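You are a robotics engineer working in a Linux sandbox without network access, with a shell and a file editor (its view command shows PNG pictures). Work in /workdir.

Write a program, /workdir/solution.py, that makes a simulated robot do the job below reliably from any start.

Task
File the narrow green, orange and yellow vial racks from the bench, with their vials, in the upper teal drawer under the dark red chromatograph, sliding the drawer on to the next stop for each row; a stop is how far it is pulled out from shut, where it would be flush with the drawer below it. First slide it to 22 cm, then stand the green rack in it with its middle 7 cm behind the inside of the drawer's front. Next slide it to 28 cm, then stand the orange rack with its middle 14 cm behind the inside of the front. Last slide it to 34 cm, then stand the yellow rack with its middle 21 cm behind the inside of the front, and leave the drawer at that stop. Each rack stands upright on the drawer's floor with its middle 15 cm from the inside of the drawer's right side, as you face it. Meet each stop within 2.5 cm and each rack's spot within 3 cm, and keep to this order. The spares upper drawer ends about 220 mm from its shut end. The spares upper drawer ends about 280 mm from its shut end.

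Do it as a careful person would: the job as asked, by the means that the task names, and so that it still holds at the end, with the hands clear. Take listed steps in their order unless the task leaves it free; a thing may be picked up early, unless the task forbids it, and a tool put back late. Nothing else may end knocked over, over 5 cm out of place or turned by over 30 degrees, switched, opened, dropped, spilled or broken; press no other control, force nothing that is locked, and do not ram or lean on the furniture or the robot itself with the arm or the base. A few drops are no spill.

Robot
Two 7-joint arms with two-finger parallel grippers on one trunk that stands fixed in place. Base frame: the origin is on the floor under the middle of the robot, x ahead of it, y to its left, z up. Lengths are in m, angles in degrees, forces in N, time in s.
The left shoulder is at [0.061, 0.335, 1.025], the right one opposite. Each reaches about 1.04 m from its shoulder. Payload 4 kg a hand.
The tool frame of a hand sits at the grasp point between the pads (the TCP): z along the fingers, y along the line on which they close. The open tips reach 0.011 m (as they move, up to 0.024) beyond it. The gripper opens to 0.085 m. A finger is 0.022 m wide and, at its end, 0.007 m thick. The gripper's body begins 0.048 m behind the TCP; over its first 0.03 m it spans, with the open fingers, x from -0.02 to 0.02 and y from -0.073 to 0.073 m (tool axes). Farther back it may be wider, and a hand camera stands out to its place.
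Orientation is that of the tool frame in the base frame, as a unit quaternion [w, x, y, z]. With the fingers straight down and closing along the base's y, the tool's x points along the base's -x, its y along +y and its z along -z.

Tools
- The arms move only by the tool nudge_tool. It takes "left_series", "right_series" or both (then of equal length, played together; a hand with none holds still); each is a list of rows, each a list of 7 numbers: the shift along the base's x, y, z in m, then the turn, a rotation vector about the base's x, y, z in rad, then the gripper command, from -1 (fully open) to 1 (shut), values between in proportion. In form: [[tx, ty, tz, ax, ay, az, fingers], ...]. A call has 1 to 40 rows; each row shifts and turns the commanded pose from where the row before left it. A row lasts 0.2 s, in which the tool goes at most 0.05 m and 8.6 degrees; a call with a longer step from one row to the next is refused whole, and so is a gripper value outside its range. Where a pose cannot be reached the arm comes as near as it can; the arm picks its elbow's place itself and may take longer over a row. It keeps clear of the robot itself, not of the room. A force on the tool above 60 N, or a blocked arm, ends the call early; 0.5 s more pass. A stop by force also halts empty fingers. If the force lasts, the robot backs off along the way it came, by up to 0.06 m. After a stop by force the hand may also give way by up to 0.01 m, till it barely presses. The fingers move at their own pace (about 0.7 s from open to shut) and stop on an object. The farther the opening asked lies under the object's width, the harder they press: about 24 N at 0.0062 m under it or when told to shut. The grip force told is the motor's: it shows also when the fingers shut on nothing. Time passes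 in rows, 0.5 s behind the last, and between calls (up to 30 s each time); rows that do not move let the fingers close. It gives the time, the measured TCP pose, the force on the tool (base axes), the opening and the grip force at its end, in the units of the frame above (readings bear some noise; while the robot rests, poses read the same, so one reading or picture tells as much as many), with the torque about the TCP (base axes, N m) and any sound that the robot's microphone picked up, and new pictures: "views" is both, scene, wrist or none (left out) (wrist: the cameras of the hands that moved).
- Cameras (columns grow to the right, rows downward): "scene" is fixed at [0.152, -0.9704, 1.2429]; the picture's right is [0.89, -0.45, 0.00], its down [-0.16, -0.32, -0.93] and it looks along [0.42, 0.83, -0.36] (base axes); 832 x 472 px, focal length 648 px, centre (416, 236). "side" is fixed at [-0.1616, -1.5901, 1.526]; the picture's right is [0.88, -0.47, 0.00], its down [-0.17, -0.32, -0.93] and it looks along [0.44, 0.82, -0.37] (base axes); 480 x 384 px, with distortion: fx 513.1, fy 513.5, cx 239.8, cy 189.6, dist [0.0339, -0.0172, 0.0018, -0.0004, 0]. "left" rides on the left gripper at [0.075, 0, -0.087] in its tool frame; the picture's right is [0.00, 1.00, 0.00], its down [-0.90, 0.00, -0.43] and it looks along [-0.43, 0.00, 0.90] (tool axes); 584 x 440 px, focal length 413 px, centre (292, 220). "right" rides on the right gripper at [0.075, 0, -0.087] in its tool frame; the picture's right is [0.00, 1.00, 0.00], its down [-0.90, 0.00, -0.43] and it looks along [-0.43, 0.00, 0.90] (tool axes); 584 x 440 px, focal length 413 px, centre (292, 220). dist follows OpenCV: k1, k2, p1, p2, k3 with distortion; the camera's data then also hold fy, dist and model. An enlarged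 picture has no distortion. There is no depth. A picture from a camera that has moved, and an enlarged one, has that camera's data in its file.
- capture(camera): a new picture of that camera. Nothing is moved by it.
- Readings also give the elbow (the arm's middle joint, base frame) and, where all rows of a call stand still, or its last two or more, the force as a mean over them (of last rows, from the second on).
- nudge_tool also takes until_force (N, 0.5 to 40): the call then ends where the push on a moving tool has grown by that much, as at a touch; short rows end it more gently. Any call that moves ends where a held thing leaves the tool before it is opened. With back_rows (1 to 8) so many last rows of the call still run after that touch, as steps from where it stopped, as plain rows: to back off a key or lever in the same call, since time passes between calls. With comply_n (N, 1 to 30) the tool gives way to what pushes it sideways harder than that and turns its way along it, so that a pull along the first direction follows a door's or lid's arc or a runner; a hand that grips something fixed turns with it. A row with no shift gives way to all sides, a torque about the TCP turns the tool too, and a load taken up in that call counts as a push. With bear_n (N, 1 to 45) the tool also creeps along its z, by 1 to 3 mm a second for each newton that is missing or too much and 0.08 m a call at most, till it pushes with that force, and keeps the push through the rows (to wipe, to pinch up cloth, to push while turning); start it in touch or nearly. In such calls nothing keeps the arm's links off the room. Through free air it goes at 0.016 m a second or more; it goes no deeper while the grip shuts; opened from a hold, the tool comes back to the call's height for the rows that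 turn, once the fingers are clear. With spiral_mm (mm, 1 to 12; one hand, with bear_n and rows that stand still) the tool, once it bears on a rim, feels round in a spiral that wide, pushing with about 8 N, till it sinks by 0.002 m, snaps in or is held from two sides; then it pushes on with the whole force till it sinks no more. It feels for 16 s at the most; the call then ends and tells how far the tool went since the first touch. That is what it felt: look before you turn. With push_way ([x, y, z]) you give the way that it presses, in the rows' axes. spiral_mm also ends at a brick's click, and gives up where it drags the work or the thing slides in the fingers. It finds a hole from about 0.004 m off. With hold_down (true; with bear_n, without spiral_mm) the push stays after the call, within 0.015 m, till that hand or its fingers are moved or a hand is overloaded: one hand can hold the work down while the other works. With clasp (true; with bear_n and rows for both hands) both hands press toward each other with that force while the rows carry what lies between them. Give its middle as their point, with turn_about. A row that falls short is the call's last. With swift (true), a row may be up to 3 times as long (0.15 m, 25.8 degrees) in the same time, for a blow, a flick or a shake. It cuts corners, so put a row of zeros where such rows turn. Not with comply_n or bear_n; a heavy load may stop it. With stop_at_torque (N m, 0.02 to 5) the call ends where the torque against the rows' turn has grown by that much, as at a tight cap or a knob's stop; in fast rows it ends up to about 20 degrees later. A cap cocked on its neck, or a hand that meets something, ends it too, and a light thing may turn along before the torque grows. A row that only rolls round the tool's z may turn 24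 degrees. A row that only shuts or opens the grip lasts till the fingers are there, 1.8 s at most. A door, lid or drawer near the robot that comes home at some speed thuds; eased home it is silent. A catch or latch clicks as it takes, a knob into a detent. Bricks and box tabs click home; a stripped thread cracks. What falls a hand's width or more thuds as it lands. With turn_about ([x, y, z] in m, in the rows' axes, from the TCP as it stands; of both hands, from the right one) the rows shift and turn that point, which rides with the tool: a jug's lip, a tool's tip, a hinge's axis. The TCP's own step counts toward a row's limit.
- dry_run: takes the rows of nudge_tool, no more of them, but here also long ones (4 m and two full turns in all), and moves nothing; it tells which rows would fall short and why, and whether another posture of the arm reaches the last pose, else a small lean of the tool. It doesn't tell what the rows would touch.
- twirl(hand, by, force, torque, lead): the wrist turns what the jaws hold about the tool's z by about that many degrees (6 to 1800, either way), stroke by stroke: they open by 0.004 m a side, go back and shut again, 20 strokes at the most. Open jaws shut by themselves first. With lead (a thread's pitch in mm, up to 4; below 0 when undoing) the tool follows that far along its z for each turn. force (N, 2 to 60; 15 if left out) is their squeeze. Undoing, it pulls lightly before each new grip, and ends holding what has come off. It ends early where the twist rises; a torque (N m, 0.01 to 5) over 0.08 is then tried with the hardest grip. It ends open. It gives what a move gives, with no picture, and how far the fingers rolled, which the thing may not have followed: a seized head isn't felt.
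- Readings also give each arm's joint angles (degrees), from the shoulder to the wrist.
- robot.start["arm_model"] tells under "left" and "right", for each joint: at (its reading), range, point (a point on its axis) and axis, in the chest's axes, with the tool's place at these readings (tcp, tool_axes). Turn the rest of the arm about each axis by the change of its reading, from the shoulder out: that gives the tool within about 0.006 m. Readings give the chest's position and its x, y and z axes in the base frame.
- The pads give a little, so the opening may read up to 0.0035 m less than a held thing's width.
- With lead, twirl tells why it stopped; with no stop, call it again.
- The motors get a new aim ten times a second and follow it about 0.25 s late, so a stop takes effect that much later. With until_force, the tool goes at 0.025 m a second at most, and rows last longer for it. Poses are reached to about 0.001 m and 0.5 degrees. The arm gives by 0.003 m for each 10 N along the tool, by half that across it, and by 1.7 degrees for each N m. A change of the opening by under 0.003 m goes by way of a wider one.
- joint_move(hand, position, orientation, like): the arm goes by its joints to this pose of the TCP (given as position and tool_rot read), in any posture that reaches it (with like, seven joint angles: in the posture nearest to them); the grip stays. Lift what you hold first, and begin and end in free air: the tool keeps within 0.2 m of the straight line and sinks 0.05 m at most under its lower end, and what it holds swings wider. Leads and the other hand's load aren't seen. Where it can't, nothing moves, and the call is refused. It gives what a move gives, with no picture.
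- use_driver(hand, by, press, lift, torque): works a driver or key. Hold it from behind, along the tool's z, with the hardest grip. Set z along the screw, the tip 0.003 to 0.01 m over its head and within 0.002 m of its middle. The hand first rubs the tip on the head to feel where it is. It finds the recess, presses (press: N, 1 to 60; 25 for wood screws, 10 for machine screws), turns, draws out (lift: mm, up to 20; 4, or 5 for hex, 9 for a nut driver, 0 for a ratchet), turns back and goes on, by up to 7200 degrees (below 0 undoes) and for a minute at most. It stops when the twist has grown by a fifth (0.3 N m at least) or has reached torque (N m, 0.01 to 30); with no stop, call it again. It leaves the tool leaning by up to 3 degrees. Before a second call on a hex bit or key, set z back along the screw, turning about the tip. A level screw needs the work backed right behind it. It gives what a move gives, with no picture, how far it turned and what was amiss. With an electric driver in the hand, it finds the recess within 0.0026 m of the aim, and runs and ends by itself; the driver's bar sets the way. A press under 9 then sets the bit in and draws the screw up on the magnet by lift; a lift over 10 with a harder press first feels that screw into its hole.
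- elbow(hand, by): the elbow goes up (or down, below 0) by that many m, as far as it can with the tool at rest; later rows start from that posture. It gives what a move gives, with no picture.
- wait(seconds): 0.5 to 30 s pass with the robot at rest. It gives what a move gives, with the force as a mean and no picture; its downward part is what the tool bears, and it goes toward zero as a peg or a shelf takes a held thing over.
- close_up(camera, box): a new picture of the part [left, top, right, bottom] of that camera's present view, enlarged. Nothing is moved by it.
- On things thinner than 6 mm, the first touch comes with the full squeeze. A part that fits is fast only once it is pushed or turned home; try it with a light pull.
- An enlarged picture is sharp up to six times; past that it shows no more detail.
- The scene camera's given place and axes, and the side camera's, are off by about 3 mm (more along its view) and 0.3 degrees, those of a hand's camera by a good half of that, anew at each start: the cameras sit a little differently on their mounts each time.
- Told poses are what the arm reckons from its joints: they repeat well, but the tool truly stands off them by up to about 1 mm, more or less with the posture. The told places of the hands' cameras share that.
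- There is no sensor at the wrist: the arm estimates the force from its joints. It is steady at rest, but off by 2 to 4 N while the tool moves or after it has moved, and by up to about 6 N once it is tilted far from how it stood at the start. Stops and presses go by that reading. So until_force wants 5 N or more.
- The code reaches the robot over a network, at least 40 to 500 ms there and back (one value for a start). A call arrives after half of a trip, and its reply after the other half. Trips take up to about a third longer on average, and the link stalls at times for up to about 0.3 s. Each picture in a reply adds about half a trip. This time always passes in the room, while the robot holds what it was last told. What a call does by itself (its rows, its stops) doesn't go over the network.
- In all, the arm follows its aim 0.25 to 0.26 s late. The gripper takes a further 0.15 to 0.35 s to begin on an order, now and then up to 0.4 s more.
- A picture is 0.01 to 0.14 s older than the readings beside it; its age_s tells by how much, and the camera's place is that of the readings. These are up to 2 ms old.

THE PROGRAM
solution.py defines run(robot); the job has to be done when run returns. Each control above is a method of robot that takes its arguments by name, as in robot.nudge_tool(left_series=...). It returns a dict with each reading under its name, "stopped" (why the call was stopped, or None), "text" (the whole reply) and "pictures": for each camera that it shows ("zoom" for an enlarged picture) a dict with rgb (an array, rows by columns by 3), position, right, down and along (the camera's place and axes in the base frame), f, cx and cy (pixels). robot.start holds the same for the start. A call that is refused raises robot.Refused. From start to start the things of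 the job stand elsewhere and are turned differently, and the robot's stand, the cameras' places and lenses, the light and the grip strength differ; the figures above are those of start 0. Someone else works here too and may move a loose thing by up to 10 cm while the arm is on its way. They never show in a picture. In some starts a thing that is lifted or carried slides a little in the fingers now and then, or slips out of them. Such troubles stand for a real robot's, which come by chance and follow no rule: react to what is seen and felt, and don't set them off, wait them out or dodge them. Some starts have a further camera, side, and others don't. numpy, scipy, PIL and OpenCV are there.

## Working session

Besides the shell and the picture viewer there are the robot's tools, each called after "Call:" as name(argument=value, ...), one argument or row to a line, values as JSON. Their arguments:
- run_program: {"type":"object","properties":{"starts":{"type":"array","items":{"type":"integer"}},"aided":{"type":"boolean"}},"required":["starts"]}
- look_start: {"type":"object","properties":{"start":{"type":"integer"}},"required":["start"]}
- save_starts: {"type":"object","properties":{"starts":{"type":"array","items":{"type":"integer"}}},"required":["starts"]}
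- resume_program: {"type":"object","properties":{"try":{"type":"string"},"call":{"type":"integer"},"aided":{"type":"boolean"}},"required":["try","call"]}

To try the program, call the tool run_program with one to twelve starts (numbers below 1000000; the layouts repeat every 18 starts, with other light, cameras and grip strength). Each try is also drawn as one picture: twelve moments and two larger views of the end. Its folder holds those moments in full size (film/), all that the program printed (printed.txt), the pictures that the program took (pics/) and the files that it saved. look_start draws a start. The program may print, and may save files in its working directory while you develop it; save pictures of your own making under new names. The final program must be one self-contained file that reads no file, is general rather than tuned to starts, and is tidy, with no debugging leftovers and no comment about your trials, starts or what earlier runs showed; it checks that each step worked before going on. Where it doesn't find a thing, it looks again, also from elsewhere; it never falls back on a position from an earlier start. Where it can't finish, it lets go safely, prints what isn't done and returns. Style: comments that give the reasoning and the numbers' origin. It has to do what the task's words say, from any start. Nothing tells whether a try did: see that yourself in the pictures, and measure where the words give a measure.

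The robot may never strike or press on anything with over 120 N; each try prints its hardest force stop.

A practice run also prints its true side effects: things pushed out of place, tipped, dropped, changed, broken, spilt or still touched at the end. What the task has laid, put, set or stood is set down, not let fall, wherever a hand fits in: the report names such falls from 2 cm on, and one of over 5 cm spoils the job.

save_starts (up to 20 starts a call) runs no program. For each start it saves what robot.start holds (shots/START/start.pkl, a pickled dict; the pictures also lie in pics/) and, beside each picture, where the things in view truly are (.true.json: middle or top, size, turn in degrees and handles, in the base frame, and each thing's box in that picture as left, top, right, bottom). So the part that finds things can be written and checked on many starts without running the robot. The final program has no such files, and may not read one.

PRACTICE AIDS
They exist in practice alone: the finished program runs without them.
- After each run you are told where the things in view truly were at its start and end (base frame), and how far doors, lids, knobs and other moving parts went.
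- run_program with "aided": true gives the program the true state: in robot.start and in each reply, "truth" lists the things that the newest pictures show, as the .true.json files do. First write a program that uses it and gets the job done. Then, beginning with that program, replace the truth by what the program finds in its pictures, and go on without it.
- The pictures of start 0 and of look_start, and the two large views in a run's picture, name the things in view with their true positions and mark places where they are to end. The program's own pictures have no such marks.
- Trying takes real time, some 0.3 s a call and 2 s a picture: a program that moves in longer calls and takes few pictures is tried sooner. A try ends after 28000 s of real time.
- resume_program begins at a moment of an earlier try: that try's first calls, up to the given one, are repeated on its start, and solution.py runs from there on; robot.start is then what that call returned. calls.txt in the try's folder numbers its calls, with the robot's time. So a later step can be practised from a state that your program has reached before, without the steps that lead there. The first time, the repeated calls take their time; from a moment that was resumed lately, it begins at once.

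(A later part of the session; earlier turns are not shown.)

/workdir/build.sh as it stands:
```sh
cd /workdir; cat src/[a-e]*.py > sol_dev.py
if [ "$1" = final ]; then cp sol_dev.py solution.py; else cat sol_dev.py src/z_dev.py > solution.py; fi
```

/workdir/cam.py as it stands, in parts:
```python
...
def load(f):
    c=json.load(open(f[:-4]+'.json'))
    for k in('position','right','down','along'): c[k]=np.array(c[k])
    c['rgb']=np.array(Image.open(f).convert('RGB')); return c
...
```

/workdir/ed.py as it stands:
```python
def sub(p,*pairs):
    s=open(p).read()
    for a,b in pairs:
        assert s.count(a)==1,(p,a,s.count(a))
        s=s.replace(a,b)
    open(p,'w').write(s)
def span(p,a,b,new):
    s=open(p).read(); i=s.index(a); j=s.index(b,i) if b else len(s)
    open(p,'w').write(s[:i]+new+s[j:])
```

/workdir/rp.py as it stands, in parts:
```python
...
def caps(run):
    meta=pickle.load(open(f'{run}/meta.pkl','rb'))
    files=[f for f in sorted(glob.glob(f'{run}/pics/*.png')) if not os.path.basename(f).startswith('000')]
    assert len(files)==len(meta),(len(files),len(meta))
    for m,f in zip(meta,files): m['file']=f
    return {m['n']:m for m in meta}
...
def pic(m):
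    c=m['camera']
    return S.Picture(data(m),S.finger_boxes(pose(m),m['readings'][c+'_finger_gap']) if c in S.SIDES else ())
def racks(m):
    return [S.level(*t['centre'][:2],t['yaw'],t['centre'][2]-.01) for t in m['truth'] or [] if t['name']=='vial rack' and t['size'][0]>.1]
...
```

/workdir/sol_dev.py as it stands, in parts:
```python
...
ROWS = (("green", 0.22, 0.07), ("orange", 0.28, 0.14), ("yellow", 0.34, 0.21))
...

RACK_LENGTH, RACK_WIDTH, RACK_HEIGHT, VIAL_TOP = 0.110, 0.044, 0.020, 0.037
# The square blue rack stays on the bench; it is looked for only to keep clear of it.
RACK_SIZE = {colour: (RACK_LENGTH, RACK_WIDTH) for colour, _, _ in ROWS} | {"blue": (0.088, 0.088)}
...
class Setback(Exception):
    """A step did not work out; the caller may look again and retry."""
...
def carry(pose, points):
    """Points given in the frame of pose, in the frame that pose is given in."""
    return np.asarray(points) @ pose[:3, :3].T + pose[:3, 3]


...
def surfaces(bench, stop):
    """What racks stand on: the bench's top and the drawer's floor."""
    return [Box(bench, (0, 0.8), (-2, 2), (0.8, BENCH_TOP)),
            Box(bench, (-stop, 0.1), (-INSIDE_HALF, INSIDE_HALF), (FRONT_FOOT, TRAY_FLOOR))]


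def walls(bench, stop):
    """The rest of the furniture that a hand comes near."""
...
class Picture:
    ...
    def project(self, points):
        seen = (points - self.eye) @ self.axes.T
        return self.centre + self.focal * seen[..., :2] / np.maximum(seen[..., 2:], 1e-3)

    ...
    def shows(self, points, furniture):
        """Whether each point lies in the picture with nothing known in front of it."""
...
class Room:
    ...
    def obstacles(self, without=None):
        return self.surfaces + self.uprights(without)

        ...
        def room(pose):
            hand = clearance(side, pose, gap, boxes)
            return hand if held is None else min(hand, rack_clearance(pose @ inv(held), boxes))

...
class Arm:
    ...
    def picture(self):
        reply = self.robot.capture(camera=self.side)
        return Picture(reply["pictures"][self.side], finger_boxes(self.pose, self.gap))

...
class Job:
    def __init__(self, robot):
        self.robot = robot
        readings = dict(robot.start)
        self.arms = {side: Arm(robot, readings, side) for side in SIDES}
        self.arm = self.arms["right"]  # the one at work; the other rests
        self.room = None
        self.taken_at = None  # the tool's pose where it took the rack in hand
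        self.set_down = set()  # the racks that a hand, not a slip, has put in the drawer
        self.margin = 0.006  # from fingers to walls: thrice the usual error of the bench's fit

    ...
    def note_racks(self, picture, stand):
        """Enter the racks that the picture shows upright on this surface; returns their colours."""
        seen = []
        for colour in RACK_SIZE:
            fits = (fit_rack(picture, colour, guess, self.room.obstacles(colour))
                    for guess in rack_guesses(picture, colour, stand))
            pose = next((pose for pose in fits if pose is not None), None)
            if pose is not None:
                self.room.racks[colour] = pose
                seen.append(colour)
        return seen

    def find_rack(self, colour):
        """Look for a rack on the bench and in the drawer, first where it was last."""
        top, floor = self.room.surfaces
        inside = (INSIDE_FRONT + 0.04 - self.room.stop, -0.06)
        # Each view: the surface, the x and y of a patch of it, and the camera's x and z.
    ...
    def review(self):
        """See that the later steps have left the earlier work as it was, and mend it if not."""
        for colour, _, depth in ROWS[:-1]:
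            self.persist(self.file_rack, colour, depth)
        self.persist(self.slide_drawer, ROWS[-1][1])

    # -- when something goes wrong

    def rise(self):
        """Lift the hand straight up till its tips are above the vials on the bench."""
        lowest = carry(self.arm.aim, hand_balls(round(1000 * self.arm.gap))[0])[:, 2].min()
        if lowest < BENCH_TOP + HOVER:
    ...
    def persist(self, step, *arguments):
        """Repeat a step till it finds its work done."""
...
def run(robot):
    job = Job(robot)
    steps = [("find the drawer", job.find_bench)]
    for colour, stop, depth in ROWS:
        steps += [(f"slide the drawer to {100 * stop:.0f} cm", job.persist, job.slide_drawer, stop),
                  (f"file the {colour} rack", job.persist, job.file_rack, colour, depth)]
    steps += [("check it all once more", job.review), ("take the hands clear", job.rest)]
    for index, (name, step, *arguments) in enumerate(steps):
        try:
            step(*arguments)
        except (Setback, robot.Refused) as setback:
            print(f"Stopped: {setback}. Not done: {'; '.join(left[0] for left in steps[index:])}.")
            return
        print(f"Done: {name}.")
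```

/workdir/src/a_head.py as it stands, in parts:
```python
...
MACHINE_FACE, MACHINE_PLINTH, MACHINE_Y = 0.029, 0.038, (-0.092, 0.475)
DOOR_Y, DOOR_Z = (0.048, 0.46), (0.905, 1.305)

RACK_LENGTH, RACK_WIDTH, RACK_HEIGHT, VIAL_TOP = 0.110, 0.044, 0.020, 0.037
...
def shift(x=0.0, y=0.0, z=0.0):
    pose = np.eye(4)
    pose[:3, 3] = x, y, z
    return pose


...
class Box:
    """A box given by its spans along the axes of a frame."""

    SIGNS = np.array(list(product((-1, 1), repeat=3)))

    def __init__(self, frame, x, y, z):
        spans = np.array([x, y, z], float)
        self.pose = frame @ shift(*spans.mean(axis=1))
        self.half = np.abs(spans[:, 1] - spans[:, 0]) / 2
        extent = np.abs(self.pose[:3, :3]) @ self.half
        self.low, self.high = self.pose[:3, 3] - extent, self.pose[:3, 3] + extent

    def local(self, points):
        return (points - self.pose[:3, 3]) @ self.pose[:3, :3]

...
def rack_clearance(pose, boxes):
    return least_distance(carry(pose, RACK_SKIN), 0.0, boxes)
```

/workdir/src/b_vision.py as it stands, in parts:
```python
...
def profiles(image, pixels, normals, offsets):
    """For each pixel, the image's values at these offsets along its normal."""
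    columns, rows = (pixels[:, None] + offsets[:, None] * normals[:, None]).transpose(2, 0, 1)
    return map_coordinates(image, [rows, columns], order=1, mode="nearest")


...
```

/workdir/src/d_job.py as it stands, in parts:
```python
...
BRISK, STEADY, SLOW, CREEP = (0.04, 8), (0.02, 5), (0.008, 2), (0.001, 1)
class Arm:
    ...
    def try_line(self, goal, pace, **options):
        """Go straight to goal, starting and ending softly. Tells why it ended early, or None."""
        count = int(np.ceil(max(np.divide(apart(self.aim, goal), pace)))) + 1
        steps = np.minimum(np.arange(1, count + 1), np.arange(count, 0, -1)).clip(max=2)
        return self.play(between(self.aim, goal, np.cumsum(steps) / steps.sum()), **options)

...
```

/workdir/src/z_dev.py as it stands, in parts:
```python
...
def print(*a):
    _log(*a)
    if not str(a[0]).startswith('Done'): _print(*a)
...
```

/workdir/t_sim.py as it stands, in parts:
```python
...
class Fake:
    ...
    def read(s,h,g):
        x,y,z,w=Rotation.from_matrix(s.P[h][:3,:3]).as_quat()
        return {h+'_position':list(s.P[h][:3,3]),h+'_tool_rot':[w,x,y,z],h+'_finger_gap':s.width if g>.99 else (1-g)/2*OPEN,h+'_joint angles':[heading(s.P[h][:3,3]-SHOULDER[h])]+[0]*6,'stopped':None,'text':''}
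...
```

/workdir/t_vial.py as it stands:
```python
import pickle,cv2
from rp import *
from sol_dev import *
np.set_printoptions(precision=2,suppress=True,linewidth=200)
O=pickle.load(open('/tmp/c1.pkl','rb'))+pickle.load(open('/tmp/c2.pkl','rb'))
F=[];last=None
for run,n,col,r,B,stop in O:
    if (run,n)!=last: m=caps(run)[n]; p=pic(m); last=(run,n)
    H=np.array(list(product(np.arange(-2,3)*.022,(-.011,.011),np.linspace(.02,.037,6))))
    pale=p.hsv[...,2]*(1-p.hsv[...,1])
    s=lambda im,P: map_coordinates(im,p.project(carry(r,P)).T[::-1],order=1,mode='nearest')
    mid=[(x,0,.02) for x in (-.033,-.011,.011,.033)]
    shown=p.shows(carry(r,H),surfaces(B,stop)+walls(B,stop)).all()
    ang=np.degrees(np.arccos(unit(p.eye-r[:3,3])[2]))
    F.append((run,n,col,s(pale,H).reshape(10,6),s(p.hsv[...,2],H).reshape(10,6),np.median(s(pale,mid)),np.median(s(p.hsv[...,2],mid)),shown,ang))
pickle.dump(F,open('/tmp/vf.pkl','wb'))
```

```bash
cd /workdir && export OPENBLAS_NUM_THREADS=1; sed -i 's/np.median(s(pale,mid)),np.median(s(p.hsv\[...,2\],mid))/s(pale,mid),s(p.hsv[...,2],mid)/; s/mid=\[(x,0,.02) for x in (-.033,-.011,.011,.033)\]/mid=list(product((-.033,-.011,.011,.033),(-.017,0,.017),[.02]))/' t_vial.py; python3 t_vial.py; python3 - <<'EOF'
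import pickle,numpy as np
np.set_printoptions(precision=2,suppress=True,linewidth=200)
F=pickle.load(open('/tmp/vf.pkl','rb')); N=dict(green=3,orange=3,yellow=5)
md=np.median
for name,fn in dict(meand=lambda f:(f[3].mean(1)-md(f[5]))/md(f[6]),ratio=lambda f:f[3].mean(1)/md(f[5])).items():
    for col in N:
        A=np.array([np.sort(fn(f))[::-1][N[col]-1:N[col]+1] for f in F if f[2]==col and f[7]])
        print(name,col,len(A),'full',np.percentile(A[:,0],[0,1,50]),'empty',np.percentile(A[:,1],[50,99,100]))
print([(f[0],f[1],f[2]) for f in F if not f[7]])
EOF
```

```text
meand green 304 full [0.02 0.15 0.64] empty [-0.34 -0.09 -0.05]
meand orange 326 full [0.21 0.32 0.75] empty [-0.15 -0.05 -0.05]
meand yellow 290 full [0.09 0.2  0.37] empty [-0.13 -0.04 -0.03]
ratio green 304 full [1.04 1.35 2.42] empty [0.16 0.78 0.86]
ratio orange 326 full [1.77 2.25 4.82] empty [0.23 0.72 0.75]
ratio yellow 290 full [1.41 1.91 2.95] empty [0.33 0.79 0.87]
[('runs/014_start103', 40, 'green'), ('runs/014_start104', 50, 'green'), ('runs/014_start107', 48, 'green'), ('runs/014_start107', 123, 'orange'), ('runs/009_start25', 35, 'green'), ('runs/009_start25', 47, 'green'), ('runs/009_start29', 107, 'green'), ('runs/009_start31', 37, 'green'), ('runs/010_start38', 52, 'green'), ('runs/010_start41', 60, 'green'), ('runs/010_start42', 52, 'green'), ('runs/010_start43', 40, 'green'), ('runs/011_start48', 51, 'green'), ('runs/011_start49', 39, 'green'), ('runs/011_start49', 51, 'green'), ('runs/011_start53', 47, 'green'), ('runs/011_start53', 89, 'green'), ('runs/011_start56', 49, 'green')]
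```

```bash
cd /workdir && export OPENBLAS_NUM_THREADS=1; grep -c count_vials src/*.py; python3 - <<'EOF'
from ed import *
sub('src/a_head.py',
('''RACK_LENGTH, RACK_WIDTH, RACK_HEIGHT, VIAL_TOP = 0.110, 0.044, 0.020, 0.037
''','''# A narrow rack has two rows of five holes.
RACK_LENGTH, RACK_WIDTH, RACK_HEIGHT, HOLE_PITCH, VIAL_TOP = 0.110, 0.044, 0.020, 0.022, 0.037
'''))
s=open('src/b_vision.py').read().rstrip('\n')+'''


def count_vials(picture, rack, furniture):
    """How many vials stand in a narrow rack, or None if a hole is out of view.

    A vial is paler than the rack's top, an empty hole darker.
    """
    def paleness(points):
        columns, rows = np.rint(picture.project(points)).clip(0, picture.size - 1).astype(int).T
        _, saturation, value = picture.hsv[rows, columns].T
        return value * (1 - saturation)

    xs, ys = HOLE_PITCH * np.arange(-2, 3), HOLE_PITCH * np.array([-0.5, 0.5])
    vials = carry(rack, list(product(xs, ys, np.linspace(RACK_HEIGHT, VIAL_TOP, 6))))
    top = carry(rack, list(product(xs[1:] - HOLE_PITCH / 2, (-0.017, 0, 0.017), [RACK_HEIGHT])))
    if not picture.shows(vials, furniture).all():
        return None
    return int((paleness(vials).reshape(-1, 6).mean(axis=1) > np.median(paleness(top))).sum())


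'''
open('src/b_vision.py','w').write(s)
sub('src/d_job.py',
('''        self.margin = 0.006 ''','''        self.vials = {colour: [] for colour, _, _ in ROWS}  # their counts, look by look
        self.margin = 0.006 '''),
('''                seen.append(colour)
        return seen
''','''                seen.append(colour)
        for colour in self.vials.keys() & seen:
            count = count_vials(picture, self.room.racks[colour], self.room.obstacles(colour))
            if count is not None:
                self.vials[colour].append(count)
        return seen
'''),
('''        self.persist(self.slide_drawer, ROWS[-1][1])
''','''        self.persist(self.slide_drawer, ROWS[-1][1])

    def check_vials(self):
        short = [colour for colour, counts in self.vials.items() if counts[-1:] < counts[:1]]
        if short:
            raise Setback(f"vials are missing from the {' and the '.join(short)} rack")
'''),
('''("take the hands clear", job.rest)]
''','''("take the hands clear", job.rest),
              ("keep every vial in its rack", job.check_vials)]
'''))
EOF
sh build.sh; python3 - <<'EOF'
import pickle,collections
from rp import *
from sol_dev import *
O=pickle.load(open('/tmp/c1.pkl','rb'))+pickle.load(open('/tmp/c2.pkl','rb'))
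c=collections.Counter();last=None
for run,n,col,r,B,stop in O:
    if (run,n)!=last: m=caps(run)[n]; p=pic(m); last=(run,n)
    k=count_vials(p,r,surfaces(B,stop)+walls(B,stop)); c[col,k]+=1
    if k not in (None,dict(green=3,orange=3,yellow=5)[col]): print(run,n,col,k)
print(c)
EOF
for r in 54 103; do grep -n -B6 -A8 "left the tool" runs/014_start$r/log.txt | cut -c1-200 | head -24; done
```

```text
src/a_head.py:0
src/b_vision.py:0
src/c_plan.py:0
src/d_job.py:0
src/z_dev.py:0
src/z_inject.py:0
Counter({('orange', 3): 326, ('green', 3): 304, ('yellow', 5): 290, ('green', None): 17, ('orange', None): 1})
95-86 168.7 r 13 [0.7268, -0.3385, 0.9451] [1, 52, 6, 43, -5, 81, -87] 0.0592 [0.2, 0.6, 1.6] 
96-87 PIC right [0.2781, ([0.478, -0.256, 0.718], 90.0, 0), ([0.73, -0.34, 0.885], -90.0, 0), ([0.73, -0.48, 0.885], -90.0, 0), ([0.85, -0.21, 0.885], -93.0, 0)]
97-   fit orange [-0.0023 -0.0003 -0.0257  0.5737] [0.0001 0.0001 0.0905 0.049 ] 1.0 [ 0.731  -0.3393  0.8822]
98-88 170.3 r 2 [0.7271, -0.3414, 0.9452] [1, 52, 6, 43, -5, 81, -87] 0.0592 [1.0, 2.1, 1.1] 
99-89 172.9 r 7 [0.7295, -0.3412, 0.9033] [1, 54, 6, 47, -5, 75, -86] 0.0592 [1.2, -0.3, 0.9] 
100-90 175.2 r 2 [0.7294, -0.3412, 0.9037] [1, 54, 6, 47, -5, 75, -86] 0.0444 [1.2, -0.2, 0.0] 
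101:91 177.6 r 4 [0.7299, -0.3416, 0.9436] [1, 53, 7, 42, -5, 81, -87] 0.0 [0.8, 1.7, -0.6] stopped in row 4 (right hand): the held thing left the tool; the commanded pose is now the measured one
102:Setback: the right hand did not get through: stopped in row 4 (right hand): the held thing left the tool; the commanded pose is now the measured one.
103-92 178.8 r 2 [0.7299, -0.3415, 0.9437] [1, 53, 7, 42, -5, 81, -87] 0.0 [0.6, 2.0, -0.5] 
104-94 183.5 r 14 [0.3382, -0.6104, 1.0995] [-40, 11, 7, 84, -1, 85, 2] 0.0847 [-0.5, 1.1, -0.3] 
105-96 187.8 r 12 [0.6343, -0.3602, 1.197] [-13, 14, -12, 72, 2, 63, 2] 0.0847 [-0.7, 1.0, -0.8] 
106-97 PIC right [0.2781, ([0.478, -0.256, 0.718], 90.0, 0), ([0.733, -0.339, 0.885], -89.0, 0), ([0.73, -0.48, 0.885], -90.0, 0)]
107-   fit orange [-0.0006  0.0004  0.77   -0.0098] [0.0002 0.0002 0.2555 0.0905] 0.97 [ 0.7328 -0.3381  0.8851]
108-   fit yellow [0.0011 0.0004 0.0175 0.0157] [0.0003 0.0002 0.2604 0.0943] 0.92 [ 0.7302 -0.4782  0.8849]
109-   fit blue [ 0.0035  0.0027 -0.1179  0.1433] [0.0003 0.0003 0.2814 0.1359] 0.98 [ 0.8498 -0.2087  0.8842]
110-99 192.8 r 13 [0.7288, -0.3384, 0.9445] [1, 52, 5, 43, -4, 81, -87] 0.06 [0.1, -0.9, -0.9] 
135-121 PIC right [0.3384, ([0.418, -0.257, 0.718], 90.0, 0), ([0.49, -0.256, 0.718], -90.0, 0), ([0.73, -0.48, 0.885], -90.0, 0), ([0.85, -0.21, 0.885], -93.0, 0)]
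136-   fit yellow [-0.0005  0.0011 -0.1436  0.0751] [0.0001 0.0001 0.0947 0.0437] 0.91 [ 0.7295 -0.4803  0.8846]
137-122 209.3 r 2 [0.7228, -0.4713, 0.9462] [-13, 54, -17, 42, 24, 81, -90] 0.0593 [-1.6, -1.7, 0.9] 
138-123 211.7 r 7 [0.7261, -0.4784, 0.9047] [-14, 56, -16, 46, 24, 76, -90] 0.0593 [-1.0, 0.2, 2.3] 
139-124 213.8 r 2 [0.7262, -0.4782, 0.9048] [-14, 56, -16, 46, 24, 76, -91] 0.0449 [-0.9, 0.4, 2.2] 
140-125 215.2 r 4 [0.7254, -0.4785, 0.9445] [-13, 54, -16, 41, 23, 81, -89] 0.0449 [-1.4, 0.0, -0.2] 
141:126 218.0 r 9 [0.7269, -0.3241, 0.9447] [0, 54, -16, 42, 23, 83, -102] 0.0 [-1.6, -1.0, -0.6] stopped in row 9 (right hand): the held thing left the tool; the commanded pose is now the measured on
142:Setback: the right hand did not get through: stopped in row 9 (right hand): the held thing left the tool; the commanded pose is now the measured one.
143-127 219.0 r 2 [0.7269, -0.3243, 0.9449] [0, 54, -16, 42, 23, 83, -102] 0.0 [-1.4, -0.9, -0.4] 
144-129 222.5 r 14 [0.3369, -0.611, 1.0998] [-66, 13, -26, 83, 5, 85, -5] 0.085 [-2.6, -0.7, 0.5] 
145-131 225.6 r 11 [0.634, -0.3619, 1.1962] [-33, 18, -43, 71, 16, 64, -8] 0.085 [-1.7, -1.2, 0.5] 
146-132 PIC right [0.3384, ([0.418, -0.257, 0.718], 90.0, 0), ([0.49, -0.256, 0.718], -90.0, 0), ([0.728, -0.382, 0.885], -90.0, 0)]
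147-   fit yellow [ 0.0006  0.0009 -0.6278 -0.2064] [0.0002 0.0002 0.2557 0.2177] 1.0 [ 0.7288 -0.3824  0.8862]
148-   fit blue [0.0035 0.0029 0.0144 0.0193] [0.0002 0.0003 0.2889 0.0874] 0.94 [ 0.8522 -0.2107  0.8849]
149-134 229.2 r 13 [0.7248, -0.383, 0.9442] [-10, 53, -16, 43, 13, 81, -92] 0.0593 [-1.0, -1.1, 1.1] 
150-135 PIC right [0.3384, ([0.418, -0.257, 0.718], 90.0, 0), ([0.49, -0.256, 0.718], -90.0, 0), ([0.728, -0.382, 0.885], -90.0, 0), ([0.85, -0.21, 0.885], -93.0, 0)]
```

```bash
cd /workdir && sh build.sh final && wc -l solution.py && awk 'length>100{print FILENAME": "FNR": "length": "$0}' solution.py; python3 -m pyflakes solution.py 2>&1 | head; python3 - <<'EOF'
import ast,re,collections
src=open('/workdir/solution.py').read(); t=ast.parse(src)
names=collections.Counter(re.findall(r'[A-Za-z_]\w*',src))
defs=set()
for n in ast.walk(t):
    if isinstance(n,(ast.FunctionDef,ast.ClassDef)): defs.add(n.name)
    if isinstance(n,ast.Name) and isinstance(n.ctx,ast.Store): defs.add(n.id)
    if isinstance(n,ast.alias): defs.add(n.asname or n.name)
loads=collections.Counter([n.id for n in ast.walk(t) if isinstance(n,ast.Name) and isinstance(n.ctx,ast.Load)]+[n.attr for n in ast.walk(t) if isinstance(n,ast.Attribute)])
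print([d for d in defs if not loads[d]])
print([i+1 for i,l in enumerate(src.split('\n')) if l!=l.rstrip()], '\n\n\n\n' in src, repr(src[-40:]))
EOF
```

```text
1337 solution.py
solution.py: 265: 101:     return np.max([np.maximum((now - ease) / (limit - ease), 0) for now, ease, limit in measures], 0)
solution.py: 393: 102:     edge += offsets[profiles(picture.contrast, edge, normals, offsets).argmax(axis=1), None] * normals
solution.py: 691: 102:             if back is not None and rack_clearance(rack @ grip.pose @ inv(grip.held), others) >= room:
solution.py: 695: 101:         """The spot, with the rack either way round, where this grip gets down to it and up again."""
solution.py: 1302: 102:                     arm.try_line(shift(z=arm.aim[2, 3] - self.taken_at[2, 3]) @ self.taken_at, STEADY)
python3.13: No module named pyflakes
['DOOR_Z', 'SIGNS', 'DOOR_Y', '_', '__init__', 'run']
[] False ' return\n        print(f"Done: {name}.")\n'
```

```bash
cd /workdir && python3 - <<'EOF'
from ed import *
sub('src/a_head.py',
('''DOOR_Y, DOOR_Z = (0.048, 0.46), (0.905, 1.305)
''',''),
('''    SIGNS = np.array(list(product((-1, 1), repeat=3)))

''',''),
('''    return np.max([np.maximum((now - ease) / (limit - ease), 0) for now, ease, limit in measures], 0)
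''','''    return np.max([(now - ease) / (limit - ease) for now, ease, limit in measures], 0, initial=0)
'''))
sub('src/b_vision.py',
('''    edge += offsets[profiles(picture.contrast, edge, normals, offsets).argmax(axis=1), None] * normals
    return local[found], edge, normals, len(local)
''','''    steepest = offsets[profiles(picture.contrast, edge, normals, offsets).argmax(axis=1)]
    return local[found], edge + steepest[:, None] * normals, normals, len(local)
'''))
sub('src/c_plan.py',
('''            if back is not None and rack_clearance(rack @ grip.pose @ inv(grip.held), others) >= room:
''','''            squared = rack @ grip.pose @ inv(grip.held)
            if back is not None and rack_clearance(squared, others) >= room:
'''),
('''"""The spot, with the rack either way round, where this grip gets down to it and up again."""''',
 '''"""The spot, with the rack either way round, if this grip gets down to it."""'''))
sub('src/d_job.py',
('''                    arm.try_line(shift(z=arm.aim[2, 3] - self.taken_at[2, 3]) @ self.taken_at, STEADY)
''','''                    above = shift(z=arm.aim[2, 3] - self.taken_at[2, 3]) @ self.taken_at
                    arm.try_line(above, STEADY)
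'''))
EOF
sh build.sh final; awk 'length>100' solution.py; export OPENBLAS_NUM_THREADS=1; python3 t_sim.py n 0 6 2>&1 | tail -4 | cut -c1-200; tail -22 solution.py; grep -n "truth\|pickle\|open(" solution.py
```

```text
6 of 6
                print(f"Setback: {setback}.")
                self.let_go()
                with suppress(Setback):  # the next go starts from an easy posture
                    self.rest()
        raise Setback("ten goes were not enough")


def run(robot):
    job = Job(robot)
    steps = [("find the drawer", job.find_bench)]
    for colour, stop, depth in ROWS:
        steps += [(f"slide the drawer to {100 * stop:.0f} cm", job.persist, job.slide_drawer, stop),
                  (f"file the {colour} rack", job.persist, job.file_rack, colour, depth)]
    steps += [("check it all once more", job.review), ("take the hands clear", job.rest),
              ("keep every vial in its rack", job.check_vials)]
    for index, (name, step, *arguments) in enumerate(steps):
        try:
            step(*arguments)
        except (Setback, robot.Refused) as setback:
            print(f"Stopped: {setback}. Not done: {'; '.join(left[0] for left in steps[index:])}.")
            return
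        print(f"Done: {name}.")
```

```bash
cd /workdir && cmp solution.py sol_dev.py && python3 -c "import solution" && md5sum solution.py && ls runs | tail -3
```

```text
8e686a071b205a205ed59524b0c9c662  solution.py
014_start109
014_start110
014_start54
```

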